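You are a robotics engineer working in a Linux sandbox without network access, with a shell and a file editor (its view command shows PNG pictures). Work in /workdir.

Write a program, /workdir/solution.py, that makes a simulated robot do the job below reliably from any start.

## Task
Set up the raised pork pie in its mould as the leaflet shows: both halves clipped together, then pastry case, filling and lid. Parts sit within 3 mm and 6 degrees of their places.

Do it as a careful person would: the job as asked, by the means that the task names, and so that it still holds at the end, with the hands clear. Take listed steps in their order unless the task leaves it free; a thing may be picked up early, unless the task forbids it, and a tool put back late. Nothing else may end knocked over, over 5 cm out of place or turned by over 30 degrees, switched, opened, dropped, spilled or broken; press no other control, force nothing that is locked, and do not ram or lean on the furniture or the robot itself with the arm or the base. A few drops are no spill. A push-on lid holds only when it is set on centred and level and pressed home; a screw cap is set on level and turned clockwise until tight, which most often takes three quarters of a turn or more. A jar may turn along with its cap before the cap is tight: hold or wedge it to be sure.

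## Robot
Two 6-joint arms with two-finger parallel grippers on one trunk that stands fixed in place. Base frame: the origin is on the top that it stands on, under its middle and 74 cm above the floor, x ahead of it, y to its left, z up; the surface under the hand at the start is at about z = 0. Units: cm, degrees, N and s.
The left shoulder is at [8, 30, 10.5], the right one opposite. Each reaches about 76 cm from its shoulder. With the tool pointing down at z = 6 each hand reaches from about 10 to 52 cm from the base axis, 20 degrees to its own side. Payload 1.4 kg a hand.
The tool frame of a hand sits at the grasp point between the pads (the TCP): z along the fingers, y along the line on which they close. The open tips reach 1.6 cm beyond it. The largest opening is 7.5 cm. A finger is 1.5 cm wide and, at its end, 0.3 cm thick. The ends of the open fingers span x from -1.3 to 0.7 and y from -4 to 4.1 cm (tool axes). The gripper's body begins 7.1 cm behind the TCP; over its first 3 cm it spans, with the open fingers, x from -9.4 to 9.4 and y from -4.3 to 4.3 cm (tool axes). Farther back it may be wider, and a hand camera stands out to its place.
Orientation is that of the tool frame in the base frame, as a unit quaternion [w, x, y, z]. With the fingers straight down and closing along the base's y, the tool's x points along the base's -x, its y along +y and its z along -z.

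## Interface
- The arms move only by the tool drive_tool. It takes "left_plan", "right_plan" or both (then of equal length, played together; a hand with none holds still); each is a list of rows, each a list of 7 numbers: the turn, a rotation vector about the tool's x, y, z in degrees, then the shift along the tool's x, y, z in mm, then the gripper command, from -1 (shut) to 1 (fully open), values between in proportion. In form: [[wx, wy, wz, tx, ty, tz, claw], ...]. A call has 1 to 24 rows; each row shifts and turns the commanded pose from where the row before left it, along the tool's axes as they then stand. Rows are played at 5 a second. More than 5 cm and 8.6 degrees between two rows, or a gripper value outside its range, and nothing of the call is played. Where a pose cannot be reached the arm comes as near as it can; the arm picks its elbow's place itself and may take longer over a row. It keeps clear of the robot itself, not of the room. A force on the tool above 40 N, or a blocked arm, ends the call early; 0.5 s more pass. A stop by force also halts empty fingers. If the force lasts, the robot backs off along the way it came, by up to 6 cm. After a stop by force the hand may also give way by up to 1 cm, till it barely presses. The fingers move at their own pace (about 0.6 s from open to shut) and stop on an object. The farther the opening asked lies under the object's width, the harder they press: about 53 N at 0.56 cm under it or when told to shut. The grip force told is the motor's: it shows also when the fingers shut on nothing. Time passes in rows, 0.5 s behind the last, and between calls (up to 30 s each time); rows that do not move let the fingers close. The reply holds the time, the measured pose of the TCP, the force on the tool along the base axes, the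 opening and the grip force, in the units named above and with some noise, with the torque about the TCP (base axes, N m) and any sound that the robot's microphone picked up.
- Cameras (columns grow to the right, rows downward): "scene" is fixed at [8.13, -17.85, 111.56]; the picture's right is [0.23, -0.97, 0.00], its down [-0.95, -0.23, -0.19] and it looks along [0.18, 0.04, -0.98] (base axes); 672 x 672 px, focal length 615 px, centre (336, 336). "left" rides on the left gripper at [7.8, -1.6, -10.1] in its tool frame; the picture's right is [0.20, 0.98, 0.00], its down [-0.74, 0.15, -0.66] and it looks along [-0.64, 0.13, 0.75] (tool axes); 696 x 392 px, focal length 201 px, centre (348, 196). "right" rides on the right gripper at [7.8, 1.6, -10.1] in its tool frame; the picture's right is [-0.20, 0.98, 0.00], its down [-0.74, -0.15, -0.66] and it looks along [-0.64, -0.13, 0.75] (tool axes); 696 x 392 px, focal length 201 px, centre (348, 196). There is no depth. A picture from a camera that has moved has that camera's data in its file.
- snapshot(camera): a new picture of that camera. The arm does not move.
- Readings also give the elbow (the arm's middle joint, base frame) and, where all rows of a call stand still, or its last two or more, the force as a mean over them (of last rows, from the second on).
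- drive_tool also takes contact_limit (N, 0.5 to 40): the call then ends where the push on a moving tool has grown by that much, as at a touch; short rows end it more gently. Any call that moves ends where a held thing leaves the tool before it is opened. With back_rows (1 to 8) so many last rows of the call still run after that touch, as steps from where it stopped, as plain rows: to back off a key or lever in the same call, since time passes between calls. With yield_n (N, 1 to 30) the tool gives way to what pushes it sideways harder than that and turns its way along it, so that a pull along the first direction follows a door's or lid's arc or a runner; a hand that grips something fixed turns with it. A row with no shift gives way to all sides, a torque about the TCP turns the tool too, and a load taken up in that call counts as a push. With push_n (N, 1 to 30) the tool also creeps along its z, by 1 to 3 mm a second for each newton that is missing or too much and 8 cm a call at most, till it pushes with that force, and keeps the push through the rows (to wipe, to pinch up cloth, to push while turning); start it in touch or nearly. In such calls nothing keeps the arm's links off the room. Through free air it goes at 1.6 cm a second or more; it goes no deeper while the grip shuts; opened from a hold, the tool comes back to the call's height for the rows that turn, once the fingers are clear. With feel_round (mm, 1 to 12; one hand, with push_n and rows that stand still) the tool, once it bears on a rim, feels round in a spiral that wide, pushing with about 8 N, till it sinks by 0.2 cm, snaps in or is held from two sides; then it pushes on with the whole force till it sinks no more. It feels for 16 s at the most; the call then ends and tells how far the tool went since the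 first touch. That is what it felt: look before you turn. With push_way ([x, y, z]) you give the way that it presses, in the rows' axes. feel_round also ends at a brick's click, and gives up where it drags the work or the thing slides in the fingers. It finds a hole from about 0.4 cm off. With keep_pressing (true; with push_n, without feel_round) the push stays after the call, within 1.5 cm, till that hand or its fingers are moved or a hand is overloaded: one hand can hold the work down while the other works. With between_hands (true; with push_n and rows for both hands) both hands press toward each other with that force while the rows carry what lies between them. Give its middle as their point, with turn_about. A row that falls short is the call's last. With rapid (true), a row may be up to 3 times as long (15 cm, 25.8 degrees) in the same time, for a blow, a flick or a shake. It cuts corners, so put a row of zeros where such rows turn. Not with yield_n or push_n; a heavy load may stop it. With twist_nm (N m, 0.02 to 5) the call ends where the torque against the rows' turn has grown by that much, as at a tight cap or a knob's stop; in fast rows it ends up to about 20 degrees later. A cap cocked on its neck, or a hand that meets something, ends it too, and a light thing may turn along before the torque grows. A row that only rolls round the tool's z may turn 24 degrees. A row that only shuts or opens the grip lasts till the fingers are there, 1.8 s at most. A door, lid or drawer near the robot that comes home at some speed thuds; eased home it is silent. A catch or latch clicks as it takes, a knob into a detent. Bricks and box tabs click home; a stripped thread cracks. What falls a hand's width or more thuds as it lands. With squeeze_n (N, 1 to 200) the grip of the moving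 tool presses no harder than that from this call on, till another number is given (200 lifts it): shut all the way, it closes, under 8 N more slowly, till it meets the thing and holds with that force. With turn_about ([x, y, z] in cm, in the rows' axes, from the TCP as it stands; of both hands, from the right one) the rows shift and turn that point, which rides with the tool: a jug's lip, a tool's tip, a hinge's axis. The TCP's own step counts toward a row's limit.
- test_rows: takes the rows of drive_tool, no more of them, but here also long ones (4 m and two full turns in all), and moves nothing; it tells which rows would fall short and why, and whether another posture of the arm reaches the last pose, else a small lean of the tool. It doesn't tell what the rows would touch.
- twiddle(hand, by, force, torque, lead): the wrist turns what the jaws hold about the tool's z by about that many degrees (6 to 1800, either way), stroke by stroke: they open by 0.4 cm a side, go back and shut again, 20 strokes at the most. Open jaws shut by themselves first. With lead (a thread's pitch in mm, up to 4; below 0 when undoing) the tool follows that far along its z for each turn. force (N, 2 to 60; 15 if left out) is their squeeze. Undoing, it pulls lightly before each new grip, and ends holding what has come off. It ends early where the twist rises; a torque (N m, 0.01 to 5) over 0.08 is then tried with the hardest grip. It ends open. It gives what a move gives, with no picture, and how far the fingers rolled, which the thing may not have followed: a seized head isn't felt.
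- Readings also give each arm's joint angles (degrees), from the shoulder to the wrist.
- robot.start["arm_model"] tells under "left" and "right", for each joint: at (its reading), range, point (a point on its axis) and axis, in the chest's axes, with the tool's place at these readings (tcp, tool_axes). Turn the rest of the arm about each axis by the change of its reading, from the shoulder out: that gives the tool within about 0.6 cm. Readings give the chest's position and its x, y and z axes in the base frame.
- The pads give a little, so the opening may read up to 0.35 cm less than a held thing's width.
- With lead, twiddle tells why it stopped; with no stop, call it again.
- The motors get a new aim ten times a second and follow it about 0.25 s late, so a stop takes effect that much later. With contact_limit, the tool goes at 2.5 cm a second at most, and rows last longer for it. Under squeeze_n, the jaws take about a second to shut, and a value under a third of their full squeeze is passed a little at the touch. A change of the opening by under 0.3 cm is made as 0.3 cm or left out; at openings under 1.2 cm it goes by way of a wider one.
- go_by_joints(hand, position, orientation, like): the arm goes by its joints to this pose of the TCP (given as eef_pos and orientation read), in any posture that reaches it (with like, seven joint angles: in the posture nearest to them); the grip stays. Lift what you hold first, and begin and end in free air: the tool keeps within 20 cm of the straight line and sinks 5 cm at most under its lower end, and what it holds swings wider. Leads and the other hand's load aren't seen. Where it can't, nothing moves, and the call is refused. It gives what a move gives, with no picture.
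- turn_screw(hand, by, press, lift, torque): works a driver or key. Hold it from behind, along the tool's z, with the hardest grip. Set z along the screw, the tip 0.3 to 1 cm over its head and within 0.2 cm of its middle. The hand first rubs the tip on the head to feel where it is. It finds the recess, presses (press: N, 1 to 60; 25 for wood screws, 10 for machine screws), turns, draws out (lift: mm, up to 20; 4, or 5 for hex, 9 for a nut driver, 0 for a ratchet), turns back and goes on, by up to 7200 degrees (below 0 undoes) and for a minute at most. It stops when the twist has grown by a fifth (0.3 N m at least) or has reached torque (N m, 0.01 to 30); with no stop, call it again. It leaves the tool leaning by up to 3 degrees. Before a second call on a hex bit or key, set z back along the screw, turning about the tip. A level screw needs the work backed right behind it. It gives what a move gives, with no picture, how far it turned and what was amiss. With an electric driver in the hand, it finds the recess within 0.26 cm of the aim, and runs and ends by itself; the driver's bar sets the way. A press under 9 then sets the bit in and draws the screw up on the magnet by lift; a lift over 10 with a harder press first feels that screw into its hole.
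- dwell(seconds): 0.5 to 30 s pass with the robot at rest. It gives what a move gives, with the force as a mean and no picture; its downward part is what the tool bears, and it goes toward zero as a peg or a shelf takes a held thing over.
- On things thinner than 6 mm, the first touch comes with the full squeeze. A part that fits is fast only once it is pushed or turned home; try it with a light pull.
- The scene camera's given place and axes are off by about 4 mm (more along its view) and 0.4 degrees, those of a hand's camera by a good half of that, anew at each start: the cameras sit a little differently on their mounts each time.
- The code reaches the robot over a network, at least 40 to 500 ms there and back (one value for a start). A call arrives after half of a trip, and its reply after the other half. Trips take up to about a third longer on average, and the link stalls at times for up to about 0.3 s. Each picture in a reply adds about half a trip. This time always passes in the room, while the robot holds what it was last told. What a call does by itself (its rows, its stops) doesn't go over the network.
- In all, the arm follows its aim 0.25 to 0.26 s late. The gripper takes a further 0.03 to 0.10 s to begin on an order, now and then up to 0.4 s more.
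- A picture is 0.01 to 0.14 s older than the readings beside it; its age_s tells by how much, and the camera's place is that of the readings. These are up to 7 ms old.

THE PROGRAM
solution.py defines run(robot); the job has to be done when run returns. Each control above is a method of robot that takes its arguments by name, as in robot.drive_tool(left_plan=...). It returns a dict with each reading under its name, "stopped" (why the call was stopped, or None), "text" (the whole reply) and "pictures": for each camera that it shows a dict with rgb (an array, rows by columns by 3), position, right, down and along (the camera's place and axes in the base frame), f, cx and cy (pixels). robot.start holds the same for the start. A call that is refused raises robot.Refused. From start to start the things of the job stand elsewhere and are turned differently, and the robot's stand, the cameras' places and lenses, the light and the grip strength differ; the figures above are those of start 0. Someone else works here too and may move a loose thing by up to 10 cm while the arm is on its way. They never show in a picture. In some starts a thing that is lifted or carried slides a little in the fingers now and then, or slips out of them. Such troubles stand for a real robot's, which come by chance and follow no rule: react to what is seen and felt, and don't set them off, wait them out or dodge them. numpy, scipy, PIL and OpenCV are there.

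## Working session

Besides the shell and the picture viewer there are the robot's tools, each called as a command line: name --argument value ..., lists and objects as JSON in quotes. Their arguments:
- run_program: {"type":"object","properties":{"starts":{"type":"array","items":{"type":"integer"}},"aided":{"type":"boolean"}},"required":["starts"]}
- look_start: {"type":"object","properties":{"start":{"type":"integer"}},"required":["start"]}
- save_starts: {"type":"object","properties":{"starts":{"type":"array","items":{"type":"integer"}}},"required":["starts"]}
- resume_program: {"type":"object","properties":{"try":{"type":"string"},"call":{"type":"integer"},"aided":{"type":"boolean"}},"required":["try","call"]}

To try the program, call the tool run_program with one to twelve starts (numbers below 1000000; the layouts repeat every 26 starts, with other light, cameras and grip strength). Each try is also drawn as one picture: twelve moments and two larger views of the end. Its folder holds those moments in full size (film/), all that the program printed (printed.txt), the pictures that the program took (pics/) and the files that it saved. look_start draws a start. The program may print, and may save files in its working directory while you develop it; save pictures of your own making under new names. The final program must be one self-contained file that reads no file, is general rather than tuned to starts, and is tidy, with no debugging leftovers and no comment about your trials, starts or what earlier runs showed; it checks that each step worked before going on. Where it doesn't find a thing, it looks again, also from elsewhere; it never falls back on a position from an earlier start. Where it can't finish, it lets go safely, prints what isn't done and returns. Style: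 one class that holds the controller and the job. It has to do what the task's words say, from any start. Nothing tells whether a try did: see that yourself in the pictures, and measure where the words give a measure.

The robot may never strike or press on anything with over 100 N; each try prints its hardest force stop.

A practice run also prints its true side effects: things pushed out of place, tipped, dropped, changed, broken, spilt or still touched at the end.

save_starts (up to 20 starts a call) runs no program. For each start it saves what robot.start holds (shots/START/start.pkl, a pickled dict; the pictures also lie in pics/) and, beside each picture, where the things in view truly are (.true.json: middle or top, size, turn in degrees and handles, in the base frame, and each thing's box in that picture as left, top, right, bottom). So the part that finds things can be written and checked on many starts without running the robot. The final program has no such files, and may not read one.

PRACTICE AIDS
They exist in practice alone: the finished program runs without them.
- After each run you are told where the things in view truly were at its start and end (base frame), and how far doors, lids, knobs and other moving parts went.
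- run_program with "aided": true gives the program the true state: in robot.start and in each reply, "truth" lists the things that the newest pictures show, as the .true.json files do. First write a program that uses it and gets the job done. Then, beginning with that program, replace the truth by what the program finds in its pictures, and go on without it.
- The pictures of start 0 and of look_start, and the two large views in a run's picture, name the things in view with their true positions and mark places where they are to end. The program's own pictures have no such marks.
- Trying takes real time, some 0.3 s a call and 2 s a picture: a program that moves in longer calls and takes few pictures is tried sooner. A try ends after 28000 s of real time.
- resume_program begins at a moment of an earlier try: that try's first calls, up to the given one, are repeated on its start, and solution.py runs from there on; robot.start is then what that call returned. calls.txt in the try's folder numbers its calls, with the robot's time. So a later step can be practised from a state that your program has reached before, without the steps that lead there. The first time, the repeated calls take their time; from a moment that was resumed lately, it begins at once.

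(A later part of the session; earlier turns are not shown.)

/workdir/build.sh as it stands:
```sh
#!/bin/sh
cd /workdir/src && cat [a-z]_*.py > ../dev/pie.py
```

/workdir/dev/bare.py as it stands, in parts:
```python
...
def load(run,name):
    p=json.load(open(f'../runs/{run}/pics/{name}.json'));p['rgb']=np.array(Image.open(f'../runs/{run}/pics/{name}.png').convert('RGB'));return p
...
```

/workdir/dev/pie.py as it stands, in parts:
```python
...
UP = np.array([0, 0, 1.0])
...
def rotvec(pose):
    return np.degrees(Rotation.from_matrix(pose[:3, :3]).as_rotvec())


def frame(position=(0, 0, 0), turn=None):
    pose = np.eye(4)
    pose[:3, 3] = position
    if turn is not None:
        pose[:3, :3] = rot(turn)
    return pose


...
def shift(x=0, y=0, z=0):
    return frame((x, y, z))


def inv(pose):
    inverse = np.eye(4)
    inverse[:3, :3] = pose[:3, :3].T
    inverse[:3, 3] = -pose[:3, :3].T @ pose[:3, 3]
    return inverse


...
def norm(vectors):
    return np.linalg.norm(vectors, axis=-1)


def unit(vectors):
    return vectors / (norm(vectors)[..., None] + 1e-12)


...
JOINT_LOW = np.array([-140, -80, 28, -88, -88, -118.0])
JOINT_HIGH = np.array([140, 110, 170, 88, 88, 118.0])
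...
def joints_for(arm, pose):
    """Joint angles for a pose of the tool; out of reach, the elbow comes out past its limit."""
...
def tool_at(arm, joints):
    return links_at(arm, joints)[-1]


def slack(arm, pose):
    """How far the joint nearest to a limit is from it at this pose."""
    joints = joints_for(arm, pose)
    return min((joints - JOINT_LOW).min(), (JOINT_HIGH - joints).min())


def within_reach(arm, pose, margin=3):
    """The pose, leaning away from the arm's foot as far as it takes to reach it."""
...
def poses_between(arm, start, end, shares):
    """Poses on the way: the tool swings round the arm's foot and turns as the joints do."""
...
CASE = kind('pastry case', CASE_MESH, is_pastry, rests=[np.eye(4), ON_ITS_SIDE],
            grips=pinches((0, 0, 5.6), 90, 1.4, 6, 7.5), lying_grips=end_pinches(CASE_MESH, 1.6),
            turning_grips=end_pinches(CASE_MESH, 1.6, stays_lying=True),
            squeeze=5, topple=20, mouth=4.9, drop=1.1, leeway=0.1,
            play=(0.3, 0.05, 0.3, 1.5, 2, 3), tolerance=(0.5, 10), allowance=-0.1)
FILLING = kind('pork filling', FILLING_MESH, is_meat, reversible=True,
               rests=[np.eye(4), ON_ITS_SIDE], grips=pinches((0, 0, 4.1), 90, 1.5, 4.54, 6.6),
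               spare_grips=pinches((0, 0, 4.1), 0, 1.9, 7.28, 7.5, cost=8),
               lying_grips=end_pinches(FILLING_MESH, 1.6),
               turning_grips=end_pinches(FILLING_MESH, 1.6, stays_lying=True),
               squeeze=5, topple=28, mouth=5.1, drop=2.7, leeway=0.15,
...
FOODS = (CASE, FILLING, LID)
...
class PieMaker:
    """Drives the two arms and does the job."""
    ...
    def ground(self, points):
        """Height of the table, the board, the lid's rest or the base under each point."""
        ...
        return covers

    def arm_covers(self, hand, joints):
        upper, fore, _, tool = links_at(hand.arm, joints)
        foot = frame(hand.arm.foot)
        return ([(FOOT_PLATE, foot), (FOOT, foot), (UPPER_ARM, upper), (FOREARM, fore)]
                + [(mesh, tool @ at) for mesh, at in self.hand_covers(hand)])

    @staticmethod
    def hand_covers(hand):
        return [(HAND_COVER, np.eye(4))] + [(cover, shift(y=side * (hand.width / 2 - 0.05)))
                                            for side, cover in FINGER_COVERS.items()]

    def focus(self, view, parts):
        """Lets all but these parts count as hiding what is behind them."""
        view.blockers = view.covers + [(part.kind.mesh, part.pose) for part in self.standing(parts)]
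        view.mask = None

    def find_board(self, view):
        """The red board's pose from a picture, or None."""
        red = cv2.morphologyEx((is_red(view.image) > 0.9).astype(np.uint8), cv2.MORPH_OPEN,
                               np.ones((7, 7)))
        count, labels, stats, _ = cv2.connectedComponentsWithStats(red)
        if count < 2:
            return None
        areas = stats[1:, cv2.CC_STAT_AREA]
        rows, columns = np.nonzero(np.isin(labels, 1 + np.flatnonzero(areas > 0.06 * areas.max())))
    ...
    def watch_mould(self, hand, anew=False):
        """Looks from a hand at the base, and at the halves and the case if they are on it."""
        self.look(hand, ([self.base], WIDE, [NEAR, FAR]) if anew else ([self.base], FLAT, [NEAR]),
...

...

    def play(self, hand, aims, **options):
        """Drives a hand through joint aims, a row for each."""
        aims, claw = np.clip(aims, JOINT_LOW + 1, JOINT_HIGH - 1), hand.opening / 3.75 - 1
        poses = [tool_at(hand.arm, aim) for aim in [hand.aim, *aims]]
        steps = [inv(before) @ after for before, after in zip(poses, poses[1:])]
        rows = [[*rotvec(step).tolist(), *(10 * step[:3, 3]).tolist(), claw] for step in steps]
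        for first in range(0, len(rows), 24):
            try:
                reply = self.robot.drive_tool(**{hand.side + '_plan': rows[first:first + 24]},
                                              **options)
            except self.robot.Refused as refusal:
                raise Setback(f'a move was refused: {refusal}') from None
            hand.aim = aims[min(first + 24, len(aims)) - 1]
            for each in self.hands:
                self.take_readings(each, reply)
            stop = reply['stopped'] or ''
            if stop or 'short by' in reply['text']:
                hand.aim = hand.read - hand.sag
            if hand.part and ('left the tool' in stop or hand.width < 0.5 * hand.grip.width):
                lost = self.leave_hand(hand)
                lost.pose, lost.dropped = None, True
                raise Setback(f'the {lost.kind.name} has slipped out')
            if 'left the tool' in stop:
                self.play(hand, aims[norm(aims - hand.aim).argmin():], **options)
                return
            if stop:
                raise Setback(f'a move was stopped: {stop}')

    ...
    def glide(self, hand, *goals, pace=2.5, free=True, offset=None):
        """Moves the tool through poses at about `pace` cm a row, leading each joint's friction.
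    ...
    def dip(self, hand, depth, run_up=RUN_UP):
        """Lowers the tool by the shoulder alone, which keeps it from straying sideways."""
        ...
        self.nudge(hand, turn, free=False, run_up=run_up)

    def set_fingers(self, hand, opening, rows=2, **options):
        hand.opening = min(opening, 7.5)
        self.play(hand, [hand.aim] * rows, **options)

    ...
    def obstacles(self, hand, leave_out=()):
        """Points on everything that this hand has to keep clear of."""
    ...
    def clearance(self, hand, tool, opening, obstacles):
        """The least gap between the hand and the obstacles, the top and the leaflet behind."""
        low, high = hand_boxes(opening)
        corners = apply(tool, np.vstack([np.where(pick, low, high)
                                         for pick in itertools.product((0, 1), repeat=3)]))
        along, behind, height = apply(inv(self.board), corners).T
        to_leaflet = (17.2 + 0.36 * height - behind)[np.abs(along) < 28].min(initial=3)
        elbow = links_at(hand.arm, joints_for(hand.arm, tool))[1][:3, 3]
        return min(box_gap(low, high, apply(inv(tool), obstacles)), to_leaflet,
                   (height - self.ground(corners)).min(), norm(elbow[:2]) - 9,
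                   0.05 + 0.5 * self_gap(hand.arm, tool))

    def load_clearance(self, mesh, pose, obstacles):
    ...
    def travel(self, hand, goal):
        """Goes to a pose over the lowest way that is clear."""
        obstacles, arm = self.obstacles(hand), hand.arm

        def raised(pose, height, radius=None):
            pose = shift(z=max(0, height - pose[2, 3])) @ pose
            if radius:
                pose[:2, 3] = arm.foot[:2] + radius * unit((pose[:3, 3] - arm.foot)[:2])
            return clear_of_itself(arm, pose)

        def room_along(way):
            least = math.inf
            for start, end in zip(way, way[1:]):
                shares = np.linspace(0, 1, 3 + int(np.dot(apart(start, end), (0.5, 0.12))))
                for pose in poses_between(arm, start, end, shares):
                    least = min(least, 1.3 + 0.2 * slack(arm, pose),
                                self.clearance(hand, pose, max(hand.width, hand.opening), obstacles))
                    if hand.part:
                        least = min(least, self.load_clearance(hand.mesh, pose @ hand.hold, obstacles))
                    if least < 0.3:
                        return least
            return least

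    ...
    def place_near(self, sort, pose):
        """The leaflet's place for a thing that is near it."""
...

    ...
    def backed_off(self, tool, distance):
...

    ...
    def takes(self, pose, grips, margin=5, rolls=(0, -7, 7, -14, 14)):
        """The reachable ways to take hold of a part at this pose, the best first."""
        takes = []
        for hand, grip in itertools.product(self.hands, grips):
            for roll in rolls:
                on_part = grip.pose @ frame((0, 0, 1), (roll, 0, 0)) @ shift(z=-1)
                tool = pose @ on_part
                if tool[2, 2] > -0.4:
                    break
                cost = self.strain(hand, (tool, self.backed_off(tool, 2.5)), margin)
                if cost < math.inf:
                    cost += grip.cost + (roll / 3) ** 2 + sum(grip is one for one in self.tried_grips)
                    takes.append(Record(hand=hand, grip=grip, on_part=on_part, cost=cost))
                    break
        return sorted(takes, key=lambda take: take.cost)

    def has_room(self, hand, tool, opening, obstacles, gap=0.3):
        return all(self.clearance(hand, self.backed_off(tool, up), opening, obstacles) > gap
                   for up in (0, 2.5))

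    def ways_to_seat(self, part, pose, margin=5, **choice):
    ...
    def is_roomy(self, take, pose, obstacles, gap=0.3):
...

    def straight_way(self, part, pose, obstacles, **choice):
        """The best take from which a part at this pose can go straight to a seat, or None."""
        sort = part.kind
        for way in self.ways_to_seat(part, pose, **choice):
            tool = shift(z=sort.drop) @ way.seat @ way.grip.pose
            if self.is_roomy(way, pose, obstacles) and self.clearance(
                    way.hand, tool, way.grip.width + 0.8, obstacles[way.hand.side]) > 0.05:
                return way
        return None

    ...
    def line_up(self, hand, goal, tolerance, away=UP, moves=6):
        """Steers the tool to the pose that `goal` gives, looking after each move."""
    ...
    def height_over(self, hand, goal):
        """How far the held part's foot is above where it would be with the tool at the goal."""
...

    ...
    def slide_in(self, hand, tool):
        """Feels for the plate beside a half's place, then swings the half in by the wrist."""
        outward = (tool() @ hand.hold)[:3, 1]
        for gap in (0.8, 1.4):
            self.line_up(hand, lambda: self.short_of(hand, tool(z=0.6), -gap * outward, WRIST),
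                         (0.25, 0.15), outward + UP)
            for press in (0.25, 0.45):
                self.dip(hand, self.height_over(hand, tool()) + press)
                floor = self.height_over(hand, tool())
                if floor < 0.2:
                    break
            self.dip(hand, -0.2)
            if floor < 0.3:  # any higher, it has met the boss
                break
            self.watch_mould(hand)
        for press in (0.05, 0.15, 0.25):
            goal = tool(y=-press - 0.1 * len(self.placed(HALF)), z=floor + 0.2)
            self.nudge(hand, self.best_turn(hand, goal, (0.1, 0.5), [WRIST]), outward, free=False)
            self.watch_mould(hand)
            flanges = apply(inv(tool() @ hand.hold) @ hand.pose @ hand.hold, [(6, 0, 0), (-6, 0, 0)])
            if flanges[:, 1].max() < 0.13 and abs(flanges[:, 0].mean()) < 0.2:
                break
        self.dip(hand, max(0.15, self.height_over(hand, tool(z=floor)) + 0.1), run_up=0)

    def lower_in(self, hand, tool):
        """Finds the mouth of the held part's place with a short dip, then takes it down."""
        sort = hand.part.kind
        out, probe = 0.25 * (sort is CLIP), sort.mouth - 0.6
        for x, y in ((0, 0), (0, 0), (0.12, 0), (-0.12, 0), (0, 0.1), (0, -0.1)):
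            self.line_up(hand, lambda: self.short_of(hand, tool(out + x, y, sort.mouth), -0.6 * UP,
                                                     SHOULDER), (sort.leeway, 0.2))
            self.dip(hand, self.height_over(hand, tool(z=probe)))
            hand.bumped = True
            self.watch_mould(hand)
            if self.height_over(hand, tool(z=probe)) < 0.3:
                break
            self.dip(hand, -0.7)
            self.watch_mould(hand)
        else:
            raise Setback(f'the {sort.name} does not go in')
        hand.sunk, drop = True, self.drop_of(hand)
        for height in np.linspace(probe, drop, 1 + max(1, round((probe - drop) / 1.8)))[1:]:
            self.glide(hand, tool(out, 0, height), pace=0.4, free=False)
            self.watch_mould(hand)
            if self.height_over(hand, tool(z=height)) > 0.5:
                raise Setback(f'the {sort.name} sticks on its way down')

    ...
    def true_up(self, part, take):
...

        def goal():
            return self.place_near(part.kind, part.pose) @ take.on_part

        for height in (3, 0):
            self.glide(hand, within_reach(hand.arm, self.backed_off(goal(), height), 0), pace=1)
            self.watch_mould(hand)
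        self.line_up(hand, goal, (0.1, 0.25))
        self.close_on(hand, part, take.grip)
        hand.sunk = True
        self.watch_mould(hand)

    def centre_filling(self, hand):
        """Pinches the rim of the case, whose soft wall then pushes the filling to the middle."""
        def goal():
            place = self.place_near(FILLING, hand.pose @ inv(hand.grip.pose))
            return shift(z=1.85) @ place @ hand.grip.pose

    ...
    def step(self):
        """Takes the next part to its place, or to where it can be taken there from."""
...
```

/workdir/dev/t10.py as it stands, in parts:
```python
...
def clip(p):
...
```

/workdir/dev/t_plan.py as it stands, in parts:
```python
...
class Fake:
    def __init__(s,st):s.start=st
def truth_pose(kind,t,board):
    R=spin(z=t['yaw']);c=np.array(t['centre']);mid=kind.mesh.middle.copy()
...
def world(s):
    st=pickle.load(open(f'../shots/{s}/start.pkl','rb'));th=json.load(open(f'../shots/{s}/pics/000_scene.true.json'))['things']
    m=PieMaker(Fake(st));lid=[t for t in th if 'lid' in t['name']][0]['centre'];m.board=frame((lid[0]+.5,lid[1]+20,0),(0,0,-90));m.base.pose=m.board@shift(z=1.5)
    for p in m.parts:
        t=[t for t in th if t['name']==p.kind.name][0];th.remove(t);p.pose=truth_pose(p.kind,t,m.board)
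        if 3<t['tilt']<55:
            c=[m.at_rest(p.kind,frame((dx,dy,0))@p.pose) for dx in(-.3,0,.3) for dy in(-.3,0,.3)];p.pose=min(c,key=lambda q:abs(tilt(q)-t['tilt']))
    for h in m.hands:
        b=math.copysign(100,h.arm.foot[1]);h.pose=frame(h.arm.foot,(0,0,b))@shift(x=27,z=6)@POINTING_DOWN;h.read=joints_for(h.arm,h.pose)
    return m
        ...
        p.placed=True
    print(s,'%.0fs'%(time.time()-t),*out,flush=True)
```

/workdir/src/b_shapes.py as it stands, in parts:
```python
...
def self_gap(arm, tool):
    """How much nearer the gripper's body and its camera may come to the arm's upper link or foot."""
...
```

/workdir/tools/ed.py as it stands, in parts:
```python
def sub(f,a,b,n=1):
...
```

```bash
cd /workdir; cat dev/harness.py; cat stub.py; cat tools/sum.sh tools/log.sh
```

```text
"""dev only: records replies, logs what the controller does, saves overlays."""
import pickle,traceback,time,os,zlib,json
from dbg import *
import pie
class Rec:
    def __init__(s,robot):s.r=robot;s.start=robot.start;s.Refused=robot.Refused;s.drop=None;s.calls=[];s.truth=robot.start.get('truth');s.last=robot.start
    def __getattr__(s,n):
        def f(**k):
            key=[q for q in k if q.endswith('_plan')]
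            drop=n=='drive_tool' and s.drop is not None and s.drop[0]-len(k[key[0]])<=0
            if n=='drive_tool' and s.drop is not None:
                s.drop[0]-=len(k[key[0]])
                if drop:
                    for row in k[key[0]][-3:]:row[6]=s.drop[1]
                    s.drop=None
            r=getattr(s.r,n)(**k)
            if drop:r=dict(r);r['stopped']='injected: the held thing left the tool'
            s.calls.append((n,k,r));s.truth=r.get('truth') or s.truth
            if 'clock' in r:s.last=r
            return r
        return f
class Replay:
    class Refused(Exception):pass
    def __init__(s,path):s.start,s.log=pickle.load(open(path,'rb'));s.i=0
    def __getattr__(s,n):
        def f(**k):
            if s.i>=len(s.log):raise SystemExit('end of log')
            m,k0,r=s.log[s.i];s.i+=1
            if m!=n or k.get('camera')!=k0.get('camera'):raise SystemExit(f'diverged at {s.i}')
            return r
        return f
def f6(T):return '[%.2f %.2f %.2f|%.1f %.1f %.1f]'%(*T[:3,3],*rotvec(T))
def nm(p):return p.kind.name.split()[1]
class Dev(pie.PieMaker):
    def __init__(s,robot,out='.'):
        s.out=out;s.f=open(out+'/dev.log','w');s.depth=0;s.n=0;s.states=[];os.makedirs(out+'/ov',exist_ok=True);super().__init__(robot);s.cfg=json.load(open('/workdir/dev/inject.json'));s.rng=np.random.default_rng(zlib.crc32(robot.start['pictures']['scene']['rgb'].tobytes()))
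    def say(s,*a):print('%3d'%len(s.robot.calls),' '*s.depth,*a,file=s.f,flush=True)
    def save(s,v,items,text):
        v=pie.Record(**{**vars(v),'mask':None});k=len(s.robot.calls);cv2.imwrite(f'{s.out}/ov/{k:03d}.jpg',draw(v,items,2,None,f'{k} {text}')[...,::-1],[1,92])
    def look(s,hand,*stages):
        before=hand.pose;s.view=None;watched=[p for ps,*_ in stages for p in ps];g=hand.part and hand.grasp
        try:return super().look(hand,*stages)
        finally:
            v=s.view;t=f'look {hand.side[0]} fix {norm(hand.pose[:3,3]-before[:3,3]):.2f} brd {s.bs:.2f}';T=s.robot.truth
            def err(kind,pose):
                e=T and vs_truth(s,pie.Record(kind=kind,pose=pose),T)
                return ' e(%.1f %.1f %.1f %.0f %d/%d)'%(*e[0],e[1],*e[2]) if e else ''
            items=[(BOARD,s.board,(0,255,255))]+[(p.kind.mesh,p.pose) for p in watched if p.pose is not None]
            if hand.part:
                t+=f' held {hand.support:.2f} at {f6(inv(s.base.pose)@hand.pose@hand.hold)}{err(hand.part.kind,hand.pose@hand.hold)} Fz{hand.force[2]}';items.append((hand.mesh,hand.pose@hand.hold,(0,0,255)))
                if hand.grasp is not g:t+=' SLID'+f6(hand.grasp@inv(g)) if sum(apart(hand.grasp,g))>.02 else ''
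            for p in watched:
                if p.pose is None:continue
                q=inv(s.base.pose if p.placed else s.board)@p.pose
                t+=f' {nm(p)} {getattr(p,"support",0):.2f}/{getattr(p,"shown",0):.1f}[%.2f %.2f %.1f]'%(*q[:2,3],heading(q))+(err(p.kind,p.pose) if not hand.part and p is watched[-1] else '')
            s.say(t)
            if v is not None:s.save(v,items,'')
            s.states.append(dict(call=len(s.robot.calls),side=hand.side,cam=hand.pose@hand.mount,tool=hand.pose,width=hand.width,board=s.board,held=hand.part and (nm(hand.part),hand.pose@hand.hold),grasp=g,parts=[(nm(p),p.pose,p.placed) for p in s.standing()]))
    def snapshot(s,c):s.view=super().snapshot(c);return s.view
    bs=0
    def register(s,*a,**k):r=super().register(*a,**k);s.bs=r.support;return r
    def inspect(s,hand,part):
        r=super().inspect(hand,part);e=s.robot.truth and vs_truth(s,part,s.robot.truth)
        s.say('inspect',nm(part),'%.2f'%s.rating,f6(inv(s.board)@part.pose),'e(%.1f %.1f %.1f %.0f %d/%d)'%(*e[0],e[1],*e[2]) if e else '');s.save(s.view,[(BOARD,s.board,(0,255,255)),(part.kind.mesh,part.pose)],'inspect');return r
    def seated_fit(s,v,p):r=super().seated_fit(v,p);s.rating=r.rating;p.support=r.support;return r
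    def resting_fit(s,*a):r=super().resting_fit(*a);s.rating=r.rating;return r
    def check_unmoved(s,v,p):
        super().check_unmoved(v,p);s.say(' unmoved' if p.placed else 'DOUBT moved',nm(p),'s%.2f'%p.support,f6(inv(s.base.pose)@p.pose))
    def take_stock(s,v):
        super().take_stock(v);t=[]
        for p in [s.base]+s.parts:
            if p.placed or any(p is h.part for h in s.hands):continue
            e=p.pose is not None and s.robot.truth and vs_truth(s,p,s.robot.truth)
            if p.pose is None:t.append(nm(p)+' MISSING')
            elif e and (norm(e[0])>1.4 or abs(e[1])>8 or abs(e[2][0]-e[2][1])>9):t.append(f'{nm(p)} off {e[0].round(0)} {e[1]:.0f} {e[2]}')
        s.say('stock',*t);s.save(v,[(BOARD,s.board,(0,255,255))]+[(p.kind.mesh,p.pose) for p in s.standing()],'stock')
    def choose_take(s,part):
        t=super().choose_take(part)
        if not t:s.say('take',nm(part),'NONE');return t
        s.say('take',nm(part),t.hand.side,'%.1f'%t.cost,f6(t.on_part@POINTING_DOWN),'TRUE-UP' if not hasattr(t,'seat') else 'aside' if t.seat is None else '',joints_for(t.hand.arm,part.pose@t.on_part).round());return t
    def nudge(s,hand,turn,*a,**k):
        r=hand.read;super().nudge(hand,turn,*a,**k);s.say(' nudge',' '.join('J%d %.2f(%+.2f)'%(i+1,turn[i],hand.read[i]-r[i]-turn[i]) for i in range(6) if turn[i] or abs(hand.read[i]-r[i])>.15))
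    def glide(s,hand,*goals,**k):
        super().glide(hand,*goals,**k);s.say(' glide',hand.side[0],len(goals),goals[-1][:3,3].round(),'miss',hand.pose[:3,3]-goals[-1][:3,3])
    def set_fingers(s,hand,o,*a,**k):
        super().set_fingers(hand,o,*a,**k);s.say('fingers',round(o,2),'->',hand.width,s.robot.last[hand.side+'_grasp_force'],'N')
    def back_off(s):
        import sys;s.setbacks+=1;s.say('SETBACK',sys.exc_info()[1]);super().back_off()
    def check_stay(s,v,part):
        s.focus(v,[part]);a=rated_fit(v,part.kind,part.pose,FLAT,.2).support;b=s.search(v,part,part.pose[:3,3],14) if a<.55 else None
        s.say(' stay',nm(part),'%.2f'%a,b and '%.2f at %.1f'%(b.rating,norm(apply(b.pose-part.pose,part.kind.centre))));super().check_stay(v,part)
    def is_seated(s,part):
        r=super().is_seated(part)
        if s.is_at_mould(part):s.say('SEATED',nm(part),part.placed,'s%.2f'%getattr(part,'support',0),'%.2f %.1f'%s.misfit(part),f6(inv(s.base.pose)@part.pose),'TRUE',true_on_base(s.robot.truth))
        return r
    def sweep(s,hand,stops):
        k=hand.part and nm(hand.part)
        if k and s.cfg.get(k) and tilt(hand.pose@hand.hold)<30 and hand.grip.rest is None and any(hand.grip is g for g in hand.part.kind.grips):
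            s.cfg[k]-=1;s.inject=s.rng.uniform(*s.cfg.get('frac',(.3,1)))
        super().sweep(hand,stops)
    inject=0
    def step(s):
        if s.setbacks>=s.cfg.get('max',7):raise RuntimeError('too many setbacks')
        if s.cfg.get('until') and s.to_do() and nm(s.next_part())==s.cfg['until']:raise RuntimeError('far enough')
        super().step()
    setbacks=0
    def hunt(s,part):
        s.say('HUNT',nm(part));s.setbacks+=2;super().hunt(part)
    def facing_fit(s,v,part,pose):
        r=super().facing_fit(v,part,pose);s.say(' facing','x',r.pose[:3,0].round(1),'z',r.pose[:3,2].round(1),'s%.2f'%r.support);return r
    def play(s,hand,aims,**k):
        if s.inject:
            aims=aims[:max(4,int(len(aims)*s.inject))];s.say('INJECT',nm(hand.part),'%.2f'%s.inject);s.inject=0;s.setbacks-=1
            if len(aims)%24 in(1,2):aims=aims[:-2]
            s.robot.drop=[len(aims),min(1,(hand.grip.width+1.5)/3.75-1)]
            try:super().play(hand,aims,**k)
            finally:hand.aim=np.clip(aims[-1],JOINT_LOW+1,JOINT_HIGH-1)
        super().play(hand,aims,**k)
        for line in s.robot.last['text'].split('\n'):
            if any(w in line.lower() for w in('sound','heard','microphone','short','click','thud')):s.say('!!',line[:200])
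def go(robot,out='.',main=None):
    r=Rec(robot);m=Dev(r,out)
    try:main(m) if main else m.run()
    except Exception as e:
        m.say(traceback.format_exc());print('FAILED',repr(e)[:300])
    finally:
        if not isinstance(robot,Replay):pickle.dump((r.start,r.calls),open(out+'/calls.pkl','wb'))
        pickle.dump(m.states,open(out+'/states.pkl','wb'))
import sys
sys.path.insert(0,'/workdir/dev')
import harness
def run(robot): harness.go(robot)
#!/bin/sh
# sum.sh RUNNO : setbacks and seats of each try
for d in /workdir/runs/$1*/; do echo "== $(basename $d) $(tail -1 $d/dev.log | cut -c1-4)"; grep -h "SETBACK\|SEATED\|Error\|INJECT\|HUNT\|DOUBT\|!!\|stock .*\(MISS\|off\)" $d/dev.log | sed 's/  */ /g; s/SEATED \([a-z]*\) True/\1/; s/-0\.0\([] |)]\)/0\1/g; s/0\.0\([] |)]\)/0\1/g;s/\([^0-9]\)0\./\1./g; s/a move was stopped: stopped in//; s/; the commanded pose.*//;s/array//g' | awk '{ if ($0 ~ /TRUE/ && $2!="lid") { n=substr($2,1,3); if ($2=="SEATED") n=substr($3,1,3); split($0,a,"TRUE"); s=""; r=a[2]; while (match(r, n "\\([^)]*\\)")) { s=s " " substr(r,RSTART+3,RLENGTH-3); r=substr(r,RSTART+RLENGTH)}; print a[1] "T" s } else print }' | cut -c1-${W:-220}; done
#!/bin/sh
# log.sh run from to : compact log
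awk -v a=${2:-0} -v b=${3:-99999} '$1>=a && $1<=b' runs/$1*/dev.log | grep -v "${SKIP:-glide\|nudge\|stay}" | sed 's/look \([rl]\) fix/\1/; s/ brd//; s/  */ /g; s/-0\.0\([] |)]\)/0\1/g; s/0\.0\([] |)]\)/0\1/g;s/\([^0-9]\)0\./\1./g' | cut -c1-${W:-200}
```

```bash
cd /workdir/dev; python3 - <<'EOF'
import pickle,collections,re
d=pickle.load(open('../runs/041_start106/self.pkl','rb'))
print(type(d),len(d));print(d[0])
c=collections.Counter(re.sub(r'-?\d+\.\d+','#',x[-1])[:150] for x in d)
for k,v in c.most_common():print(v,k)
EOF
ls ../runs/041_start106; grep -n "test_rows" -r ../runs/041_start106/*.py ../dev/*.py | head -3; cat ../runs/041_start106/solution.py 2>/dev/null | head -40
```

```text
<class 'list'> 260
(array([[  0.52779725,   0.80594756,   0.26810185,  16.99698592],
       [  0.71855792,  -0.59198694,   0.36500135, -33.99828236],
       [  0.45288474,   0.        ,  -0.89156908,   2.20486762],
       [  0.        ,   0.        ,   0.        ,   1.        ]]), array([ 0.30282771,  3.63570957, -1.075995  ,  3.74738157]), "right hand would fall short: row 4 (row 4: the arm would meet the robot's body; short by 3.8 cm and 0.0 degrees; no clear posture reaches the last pose from here; it does with the tool turned by [-6.0, 28.0, 10.0] degrees about the base axes)")
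183 right hand would fall short: row 4 (row 4: the arm would meet the robot's body; short by # cm and # degrees; no clear posture reaches the last pose fr
77 every row is in reach
calls.txt
film
film.png
pics
printed.txt
self.pkl
solution.py
../runs/041_start106/solution.py:23:        try:t=robot.test_rows(right_plan=rows)['text']
import sys,pickle
sys.path.insert(0,'/workdir/dev')
from dbg import *
def run(robot):
    m=PieMaker(robot);h=m.hands[0];rng=np.random.default_rng(0);out=[]
    def gaps(arm,tool):
        upper = links_at(arm, joints_for(arm, tool))[0]
        low, high = hand_boxes(0);o=[]
        for link, length in ((upper, 21), (frame(arm.foot), -10.5)):
            axis = apply(inv(tool) @ link, np.linspace((0, 0, 0), length * UP, 12))
            o+=list(norm(np.maximum(0, np.maximum(low[:2] - axis[:, None], axis[:, None] - high[:2]))).min(0))
        return np.array(o)
    def row(a,b):
        s=inv(a)@b;return [*rotvec(s).tolist(),*(10*s[:3,3]).tolist(),1]
    while len(out)<260:
        b=rng.uniform(-90,20);r=rng.uniform(9,19)
        T=frame(h.arm.foot*(1,1,0),(0,0,b))@shift(x=r,z=rng.uniform(2,7))@spin(z=rng.uniform(-110,110))@POINTING_DOWN@spin(y=rng.uniform(-30,40))
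        g=gaps(h.arm,T)-(4.9,2.2,7.9,3.5)
        if slack(h.arm,T)<3 or not -2.2<g.min()<.7:continue
        far=within_reach(h.arm,frame(rot((0,0,b))@(12,0,3))@T)
        way=poses_between(h.arm,h.pose,far,(.33,.66,1))+[T]
        rows=[row(a,c) for a,c in zip([h.pose]+way,way)]
        try:t=robot.test_rows(right_plan=rows)['text']
        except robot.Refused as e:t='REF '+str(e)
        out.append((T,g,t))
    pickle.dump(out,open('self.pkl','wb'))
    for o in out[:6]:print(o[1],o[2][:400])
```

```bash
cd /workdir; cp -r src /tmp/src_ctx13a; PYTHONPATH=tools python3 - <<'EOF'
from ed import *
# rows helper
sub(E,'''    def play(self, hand, aims, **options):
        """Drives a hand through joint aims, a row for each."""
        aims, claw = np.clip(aims, JOINT_LOW + 1, JOINT_HIGH - 1), hand.opening / 3.75 - 1
        poses = [tool_at(hand.arm, aim) for aim in [hand.aim, *aims]]
        steps = [inv(before) @ after for before, after in zip(poses, poses[1:])]
        rows = [[*rotvec(step).tolist(), *(10 * step[:3, 3]).tolist(), claw] for step in steps]
''','''    @staticmethod
    def rows_through(hand, aims):
        poses, claw = [tool_at(hand.arm, aim) for aim in [hand.aim, *aims]], hand.opening / 3.75 - 1
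        steps = [inv(before) @ after for before, after in zip(poses, poses[1:])]
        return [[*rotvec(step).tolist(), *(10 * step[:3, 3]).tolist(), claw] for step in steps]

    def play(self, hand, aims, **options):
        """Drives a hand through joint aims, a row for each."""
        aims = np.clip(aims, JOINT_LOW + 1, JOINT_HIGH - 1)
        rows = self.rows_through(hand, aims)
''')
sub(E,'''                   (height - self.ground(corners)).min(), norm(elbow[:2]) - 9,
                   0.05 + 0.5 * self_gap(hand.arm, tool))
''','''                   (height - self.ground(corners)).min(), norm(elbow[:2]) - 9)

    def spares_itself(self, hand, tool, margin):
        """Whether the hand stays off its own arm and foot. Near cases are put to the robot."""
        arm, away = hand.arm, unit((tool[:3, 3] - hand.arm.foot) * (1, 1, 0))
        tool = frame(-margin * away) @ tool
        if not -1.4 < self_gap(arm, tool) < 2.2:
            return self_gap(arm, tool) > 0
        outside = within_reach(arm, frame(12 * away + 3 * UP) @ tool)
        way = poses_between(arm, hand.pose, outside, (0.33, 0.66, 1))
        aims = [joints_for(arm, pose) - hand.offset - hand.sag
                for pose in [*way, self.backed_off(tool, 2.5), tool]]
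        rows = self.rows_through(hand, np.clip(aims, JOINT_LOW + 1, JOINT_HIGH - 1))
        try:
            return 'short' not in self.robot.test_rows(**{hand.side + '_plan': rows})['text']
        except self.robot.Refused:
            return False
''')
sub(E,'''                    least = min(least, 1.3 + 0.2 * slack(arm, pose),
                                self.clearance(hand, pose, max(hand.width, hand.opening), obstacles))
''','''                    least = min(least, 1.3 + 0.2 * slack(arm, pose), 0.05 + self_gap(arm, pose) / 2,
                                self.clearance(hand, pose, opening, obstacles))
''')
sub(E,'''        obstacles, arm = self.obstacles(hand), hand.arm

        def raised''','''        obstacles, arm, opening = self.obstacles(hand), hand.arm, max(hand.width, hand.opening)

        def raised''')
sub(E,'''    def set_fingers(self''','''    def feel_down(self, hand, goal, presses):
        """Dips past a goal, farther each time while the load stays high; gives how high that is."""
        for press in presses:
            self.dip(hand, self.height_over(hand, goal) + press)
            if self.height_over(hand, goal) < 0.2:
                break
        return self.height_over(hand, goal)

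    def set_fingers(self''')
sub(F,'''        return all(self.clearance(hand, self.backed_off(tool, up), opening, obstacles) > gap
                   for up in (0, 2.5))
''','''        return all(self.clearance(hand, self.backed_off(tool, up), opening, obstacles) > gap
                   for up in (0, 2.5)) and self.spares_itself(hand, tool, 2 * gap)
''')
sub(F,'''            if self.is_roomy(way, pose, obstacles) and self.clearance(
                    way.hand, tool, way.grip.width + 0.8, obstacles[way.hand.side]) > 0.05:
                return way
''','''            gap = self.clearance(way.hand, tool, way.grip.width + 0.8, obstacles[way.hand.side])
            if (gap > 0.05 and self.is_roomy(way, pose, obstacles)
                    and self.spares_itself(way.hand, tool, 0.5)):
                return way
''')
sub(F,'''                    cost += grip.cost + (roll / 3) ** 2 + sum(grip is one for one in self.tried_grips)
''','''                    tries = sum(grip is one for one in self.tried_grips)
                    cost += grip.cost + (roll / 3) ** 2 + tries ** 2
''')
sub(G,'''            for press in (0.25, 0.45):
                self.dip(hand, self.height_over(hand, tool()) + press)
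                floor = self.height_over(hand, tool())
                if floor < 0.2:
                    break
            self.dip(hand, -0.2)
''','''            floor = self.feel_down(hand, tool(), (0.25, 0.45))
            self.dip(hand, -0.2)
''')
sub(G,'''        for x, y in ((0, 0), (0, 0), (0.12, 0), (-0.12, 0), (0, 0.1), (0, -0.1)):
''','''        asides = [(0, 0), (0, 0), (0, 0.1), (0, -0.1), (0.12, 0), (-0.12, 0)]
        for x, y in asides if sort in FOODS else asides[:2] + asides[:1:-1]:
''')
sub(G,'''            self.dip(hand, self.height_over(hand, tool(z=probe)))
            hand.bumped = True
''','''            self.feel_down(hand, tool(z=probe), (0, 0.3))
            hand.bumped = True
''')
sub(G,'''        def goal():
            place = self.place_near(FILLING, hand.pose @ inv(hand.grip.pose))
            return shift(z=1.85) @ place @ hand.grip.pose

        self.set_fingers(hand, 7.5, rows=3)
        self.glide(hand, goal(), pace=0.8)
        self.watch_mould(hand)
        self.line_up(hand, goal, (0.12, 0.12), moves=4)
        self.set_fingers(hand, 0, rows=8, squeeze_n=CASE.squeeze)
        self.set_fingers(hand, 7.5, rows=3)
''','''        def goal():
            place = self.place_near(FILLING, hand.pose @ inv(hand.grip.pose))
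            return shift(z=2) @ place @ hand.grip.pose

        self.set_fingers(hand, 7.5, rows=3)
        self.glide(hand, goal(), pace=0.8)
        self.watch_mould(hand)
        self.line_up(hand, goal, (0.12, 0.12), moves=4)
        for _ in range(2):
            self.set_fingers(hand, 0, rows=8, squeeze_n=CASE.squeeze)
            on_the_halves = hand.width > 6.3
            self.set_fingers(hand, 7.5, rows=3)
            if not on_the_halves:
                return
            self.dip(hand, -0.25)
''')
EOF
cat tools/ed.py; ./build.sh; cd dev; python3 - <<'EOF'
s=open('t_plan.py').read()
if 'test_rows' not in s:
    s=s.replace("    def __init__(s,st):s.start=st\n","""    def __init__(s,st):s.start=st;s.n=0
    class Refused(Exception):pass
    def test_rows(s,**k):
        s.n+=1;(key,rows),=k.items();h=[h for h in s.m.hands if h.side in key][0];T=tool_at(h.arm,h.aim)
        for r in rows:T=T@frame(np.array(r[3:6])/10,r[:3])
        return dict(text='short' if self_gap(h.arm,T)<0 else 'ok')
""").replace("m=PieMaker(Fake(st));","m=PieMaker(Fake(st));m.robot.m=m;").replace("h.read=joints_for(h.arm,h.pose)","h.aim=h.read=joints_for(h.arm,h.pose)").replace("'%.0fs'%(time.time()-t),","'%.0fs'%(time.time()-t),'asks',m.robot.n,")
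    open('t_plan.py','w').write(s)
EOF
export OMP_NUM_THREADS=1; (python3 t_plan.py 0 1 2 3 4 5 6 7 8 9 10 11 12 > /tmp/p1.txt 2>&1 &); python3 t_plan.py 13 14 15 16 17 18 19 20 21 22 23 24 25 > /tmp/p2.txt 2>&1; sleep 20; cat /tmp/p1.txt /tmp/p2.txt
```

```text
def sub(f,a,b,n=1):
    s=open(f).read();assert s.count(a)>=1,(f,a);open(f,'w').write(s.replace(a,b) if n==0 else s.replace(a,b,n))
def between(f,a,b,new):
    s=open(f).read();i=s.index(a);j=s.index(b,i) if b else len(s);open(f,'w').write(s[:i]+new+s[j:])
A,B,C,D,E,F,G=['/workdir/src/'+n+'.py' for n in 'a_geometry b_shapes c_vision d_see e_move f_plan g_job'.split()];H='/workdir/dev/harness.py'
0 0s asks 0 half:r2 half:r2 clip:r3 clip:r3 case:r4 filling:r1* filling:r3 lid:r2
1 0s asks 0 half:l4 half:l2 clip:r2 clip:r1* clip:l3 case:r2 filling:r2 lid:r2
2 1s asks 6 half:r2 half:r2 clip:r4 clip:r3 case:r3 filling:r30* filling:r1* filling:r4 lid:r2
3 0s asks 0 half:r2 half:r4 clip:r3 clip:r3 case:r3 filling:r3* filling:r3 lid:r2
4 0s asks 0 half:r2 half:r3 clip:r4 clip:r3 case:r5 filling:r1* filling:r4 lid:r2
5 0s asks 2 half:r2 half:r3 clip:r4 clip:r2 case:r3 filling:r1* filling:r3 lid:r2
6 0s asks 0 half:l2 half:l4 clip:l3 clip:r1* clip:r5 case:r3 filling:r3 lid:r2
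7 0s asks 0 half:l2 half:r4 clip:r2 clip:r1* clip:r3 case:r2 filling:r2* filling:r2 lid:r2
8 0s asks 0 half:r2 half:r2 clip:r4 clip:r3 case:r3 filling:r11* filling:r3 lid:r2
9 0s asks 0 half:l2 half:l4 clip:l3 clip:r1* clip:l4 case:r3 filling:r1* filling:r3 lid:r2
10 0s asks 0 half:r2 half:r2 clip:r4 clip:r3 case:r4 filling:r3 lid:r2
11 0s asks 4 half:r2 half:r2 clip:r3 clip:r3 case:r3 filling:r3* filling:r4 lid:r2
12 0s asks 1 half:r2 half:r4 clip:r3 clip:r3 case:r3 filling:r1* filling:r3 lid:r2
13 0s asks 0 half:r4 half:r2 clip:r4 clip:r3 case:r4 filling:r1* filling:r4 lid:r2
14 0s asks 6 half:r2 half:r2 clip:r3 clip:r3 case:r3 filling:r5 lid:r2
15 0s asks 0 half:l2 half:l2 clip:l3 clip:r1* clip:l4 case:r5 filling:r1* filling:r3 lid:r2
16 0s asks 0 half:r2 half:r2 clip:r3 clip:r3 case:r4 filling:r16* filling:r3 lid:r2
17 0s asks 0 half:l3 half:l10 clip:r3 clip:r1* clip:l3 case:r4 filling:r1* filling:r3 lid:r2
18 0s asks 0 half:l2 half:l9 clip:r3 clip:r1* clip:l3 case:r4 filling:r1* filling:r3 lid:r2
19 0s asks 1 half:l2 half:l2 clip:l3 clip:r1* clip:l4 case:r3 filling:r1* filling:r3 lid:r2
20 0s asks 0 half:r4 half:r2 clip:r4 clip:r3 case:r4 filling:r2* filling:r3 lid:r2
21 1s asks 0 half:l1* half:r2 half:r5 clip:r3 clip:r1* clip:l3 case:r4 filling:r1* filling:r3 lid:r2
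22 0s asks 0 half:r2 half:r2 clip:r3 clip:r3 case:r4 filling:r1* filling:r3 lid:r2
23 0s asks 3 half:l3 half:l4 clip:r3 clip:r1* clip:l3 case:r3 filling:l2* filling:l3 lid:r2
24 0s asks 0 half:r1* half:r2 half:r3 clip:r4 clip:r3 case:r4 filling:r1* filling:r3 lid:r2
25 0s asks 2 half:r2 half:r2 clip:r4 clip:r3 case:r5 filling:r1* filling:r3 lid:r2
```

```bash
cd /workdir; PYTHONPATH=tools python3 - <<'EOF'
from ed import *
sub(G,'''        asides = [(0, 0), (0, 0), (0, 0.1), (0, -0.1), (0.12, 0), (-0.12, 0)]
        for x, y in asides if sort in FOODS else asides[:2] + asides[:1:-1]:
''','''        for x, y in ((0, 0), (0, 0), (0, 0.1), (0, -0.1), (0.12, 0), (-0.12, 0)):
''')
EOF
./build.sh; cp dev/pie.py solution.py; grep -H "SEATED filling" runs/0[2-4]*/dev.log | sed 's/runs.//; s/.dev.log//; s/  */ /g; s/TRUE.*cas(/ cas(/; s/lid(.*//' | cut -c1-200; cat dev/dbg.py | grep -n "def true_on_base" -A14
```

```text
020_start12:237 SEATED filling True 0.43 1.9 [0.42 0.07 1.20|0.4 0.1 178.1]  cas(0.3 0.0 0.0 -2/0) fil(0.5 0.1 0.0 -2/0)
022_start0:225 SEATED filling True 0.10 0.8 [-0.08 -0.06 1.20|0.1 0.1 -179.2]  cas(0.0 -0.1 0.0 2/0) fil(0.0 -0.1 0.0 1/0)
024_start16:258 SEATED filling True s0.45 0.29 1.1 [0.19 0.21 1.20|0.0 0.0 1.1]  cas(0 0.1 0.0 1/0) fil(0.1 0.2 0.1 1/0)
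024_start21:321 SEATED filling True s0.47 0.27 2.3 [0.25 0.09 1.20|0.0 -0.0 -177.7]  cas(0.2 0.1 0.0 2/0) fil(0.4 0.1 0.1 3/0)
026_start1:276 SEATED filling True s0.43 0.41 0.8 [-0.41 -0.00 1.20|-0.0 0.1 -179.2]  cas(-0.3 0 0.0 0/0) fil(-0.3 0 0.1 1/0)
026_start2:410 SEATED filling True s0.33 0.36 1.5 [-0.26 -0.25 1.20|0.0 -0.0 178.5]  cas(-0.1 -0.2 0.0 -1/0) fil(-0.19 -0.3 0.1 -3/0)
028_start10:219 SEATED filling True s0.27 0.33 0.2 [-0.09 0.32 1.20|-0.0 -0.0 0.2]  cas(0.1 0 0.0 -1/0) fil(0.1 -0.1 0.1 -6/0)
028_start3:279 SEATED filling True s0.33 0.04 0.6 [0.03 0.03 1.20|0.0 0.0 -0.6]  cas(0 0.1 0.0 0/0) fil(0.1 0.1 0.1 -1/0)
028_start5:237 SEATED filling True s0.35 0.07 0.6 [0.01 0.07 1.20|0.0 0.0 0.6]  cas(-0.1 0 0.0 1/0) fil(-0.1 0.1 0.1 0/0)
031_start113:309 SEATED filling True s0.57 0.06 1.7 [0.01 -0.06 1.20|0.0 0.0 -178.3]  cas(-0.1 0.1 0.0 -2/0) fil(0.1 -0.1 0.1 2/0)
031_start119:364 SEATED filling True s0.44 0.33 1.4 [-0.30 0.14 1.20|-0.1 0.1 -178.6]  cas(-0.2 0.2 0.0 0/0) fil(-0.2 0.1 0.1 2/0)
031_start121:293 SEATED filling True s0.57 0.10 0.7 [-0.04 -0.10 1.20|0.0 -0.0 -179.3]  cas(0 0.1 0.0 -1/0) fil(0.1 -0.1 0.1 1/0)
031_start122:419 SEATED filling True s0.48 0.17 1.2 [0.15 0.08 1.20|0.0 -0.0 178.8]  cas(0 0.1 0.0 1/0) fil(0.1 0.1 0.1 -2/0)
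031_start123:377 SEATED filling True s0.59 0.28 1.0 [0.13 -0.25 1.20|0.0 -0.0 -179.0]  cas(0.1 -0.1 0.0 0/0) fil(0.2 -0.2 0.1 1/0)
031_start124:288 SEATED filling True s0.39 0.11 0.1 [-0.11 0.01 1.20|-0.0 -0.0 -179.9]  cas(0 0.1 0.0 -1/0) fil(0 0 0.1 1/0)
032_start104:241 SEATED filling True s0.53 0.23 0.8 [-0.05 -0.22 1.20|0.2 0.2 -179.2]  cas(0 -0.1 0.0 0/0) fil(0 -0.3 0.1 1/0)
032_start105:360 SEATED filling True s0.49 0.40 0.1 [-0.33 -0.22 1.20|0.0 -0.0 179.9]  cas(-0.1 -0.1 0.0 0/0) fil(-0.2 -0.2 0.1 0/0)
032_start126:238 SEATED filling True s0.51 0.32 0.8 [-0.31 -0.08 1.20|0.0 -0.0 -179.2]  cas(-0.2 0 0.0 1/0) fil(-0.2 -0.1 0.1 1/0)
032_start127:348 SEATED filling True s0.42 0.23 0.9 [0.14 -0.18 1.20|-0.1 -0.3 179.2]  cas(0 -0.1 0.0 0/0) fil(0 -0.2 0.1 0/0)
040_start108:255 SEATED filling True s0.52 0.13 2.4 [0.09 -0.09 1.20|-0.0 0.0 -2.4]  cas(0 0 0.0 -1/0) fil(0 -0.1 0.1 -4/0)
040_start115:305 SEATED filling True s0.48 0.10 0.1 [-0.05 -0.09 1.20|-0.1 0.0 180.0]  cas(-0.1 0 0.0 -1/0) fil(0 -0.1 0.1 0/0)
040_start125:591 SEATED filling True s0.33 0.39 0.1 [-0.39 -0.02 1.20|0.0 0.0 -179.9]  cas(-0.1 0 0.0 -1/0) fil(-0.2 0 0.1 0/0)
040_start129:316 SEATED filling True s0.33 0.24 0.4 [0.19 -0.15 1.20|0.1 0.0 -0.4]  cas(0 -0.1 0.0 0/0) fil(0.1 -0.2 0.1 -1/0)
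042_start110:329 SEATED filling True s0.57 0.58 2.0 [-0.58 0.04 1.20|-0.0 0.2 -178.0]  cas(-0.2 0.1 0.0 1/0) fil(-0.4 0 0.1 2/0)
042_start111:288 SEATED filling True s0.52 0.12 0.6 [-0.10 -0.06 1.20|0.0 -0.0 0.6]  cas(0 0 0.0 1/0) fil(0 -0.1 0.1 0/0)
042_start112:285 SEATED filling True s0.32 0.35 1.2 [0.14 -0.33 1.20|0.0 0.0 1.2]  cas(0 -0.1 0.0 0/0) fil(0 -0.3 0.1 1/0)
042_start125:468 SEATED filling True s0.40 0.17 1.0 [-0.17 0.00 1.20|0.0 0.0 -179.0]  cas(0 0.1 0.0 0/0) fil(0 0 0.1 1/0)
042_start128:299 SEATED filling True s0.31 0.21 0.2 [0.20 -0.05 1.20|0.0 0.0 -0.2]  cas(0 0 0.0 0/0) fil(0.1 0 0.1 0/0)
31:def true_on_base(T):
32-    b=[t for t in T or [] if t['name']=='mould base']
33-    if not b:return ''
34-    B=inv(frame((*b[0]['centre'][:2],1.5),(0,0,b[0]['yaw'])));out=[]
35-    for t in T:
36-        n=t['name'].split()[1];c=apply(B,t['centre'])
37-        if n in('base','prep') or abs(c[0])>8 or abs(c[1])>4.5:continue
38-        want={'half':(0,1.65,2.9),'clip':(6.15,0,3.1),'case':(0,0,3.5),'filling':(0,0,3.25),'lid':(0,0,7.0)}[n]
39-        d=c-np.array(want)*(np.sign(c[0]) or 1,np.sign(c[1]) or 1,1)
40-        out.append('%s(%.2g %.2g %.1f %d/%d)'%(n[:3],*d.round(2)+0.,(t['yaw']-b[0]['yaw']+90)%180-90,t['tilt']))
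41-    return ' '.join(out)
```

run_program --starts '[1016,1004]'

```text
start 1016: the program ran to its end; ended at 830 s after 343 calls; force stops 0; side effects: none; picture: runs/043_start1016/film.png
truly, at the start (base frame, cm): mould half middle [25.6, -2.9, 4.1], turned 14.0 degrees; mould half middle [39.4, -14.7, 4.1], turned -178.0 degrees; mould clip middle [19.5, -14.0, 4.3], turned -90.0 degrees; mould clip middle [19.5, -40.0, 4.3], turned -90.0 degrees; pastry case middle [40.7, -39.8, 4.3], turned 7.0 degrees; pork filling middle [11.6, -42.1, 2.3], turned 89.0 degrees; pastry lid middle [28.5, -47.0, 3.7], turned -90.0 degrees; mould base middle [29.0, -27.0, 1.9], turned -90.0 degrees; red prep board middle [29.0, -27.0, 1.8], turned -90.0 degrees
truly, at the end (base frame, cm): mould half middle [27.3, -27.0, 4.4], turned 90.0 degrees; mould clip middle [29.0, -20.9, 4.6], turned 90.0 degrees; mould clip middle [28.9, -33.0, 4.6], turned -91.0 degrees; pastry case middle [28.9, -26.9, 5.0], turned 91.0 degrees; pastry lid middle [29.0, -27.1, 8.6], turned -90.0 degrees
The mould half is 0.3 cm and 1 degrees off its place.
Setback: the mould half keeps moving.
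Setback: the mould half keeps moving.
The pie is set up.

start 1004: the program ran to its end; ended at 696 s after 295 calls; force stops 0; side effects: none; picture: runs/043_start1004/film.png
truly, at the start (base frame, cm): mould half middle [35.9, -12.2, 4.1], turned -105.0 degrees; mould half middle [45.6, -17.8, 4.1], turned 80.0 degrees; mould clip middle [24.5, -24.0, 4.3], turned -90.0 degrees; mould clip middle [24.5, -50.0, 4.3], turned -90.0 degrees; pastry case middle [45.3, -56.1, 4.3], turned -174.0 degrees; pork filling middle [46.8, -66.4, 3.1], turned 62.0 degrees; pastry lid middle [33.5, -57.0, 3.7], turned -90.0 degrees; mould base middle [34.0, -37.0, 1.9], turned -90.0 degrees; red prep board middle [34.0, -37.0, 1.8], turned -90.0 degrees
truly, at the end (base frame, cm): mould half middle [32.2, -37.0, 4.4], turned 90.0 degrees; mould clip middle [33.9, -30.9, 4.6], turned 90.0 degrees; mould clip middle [33.9, -43.1, 4.6], turned -90.0 degrees; pastry case middle [34.0, -37.0, 5.0], turned 90.0 degrees; pastry lid middle [34.1, -37.1, 8.6], turned -90.0 degrees
The pie is set up.
```

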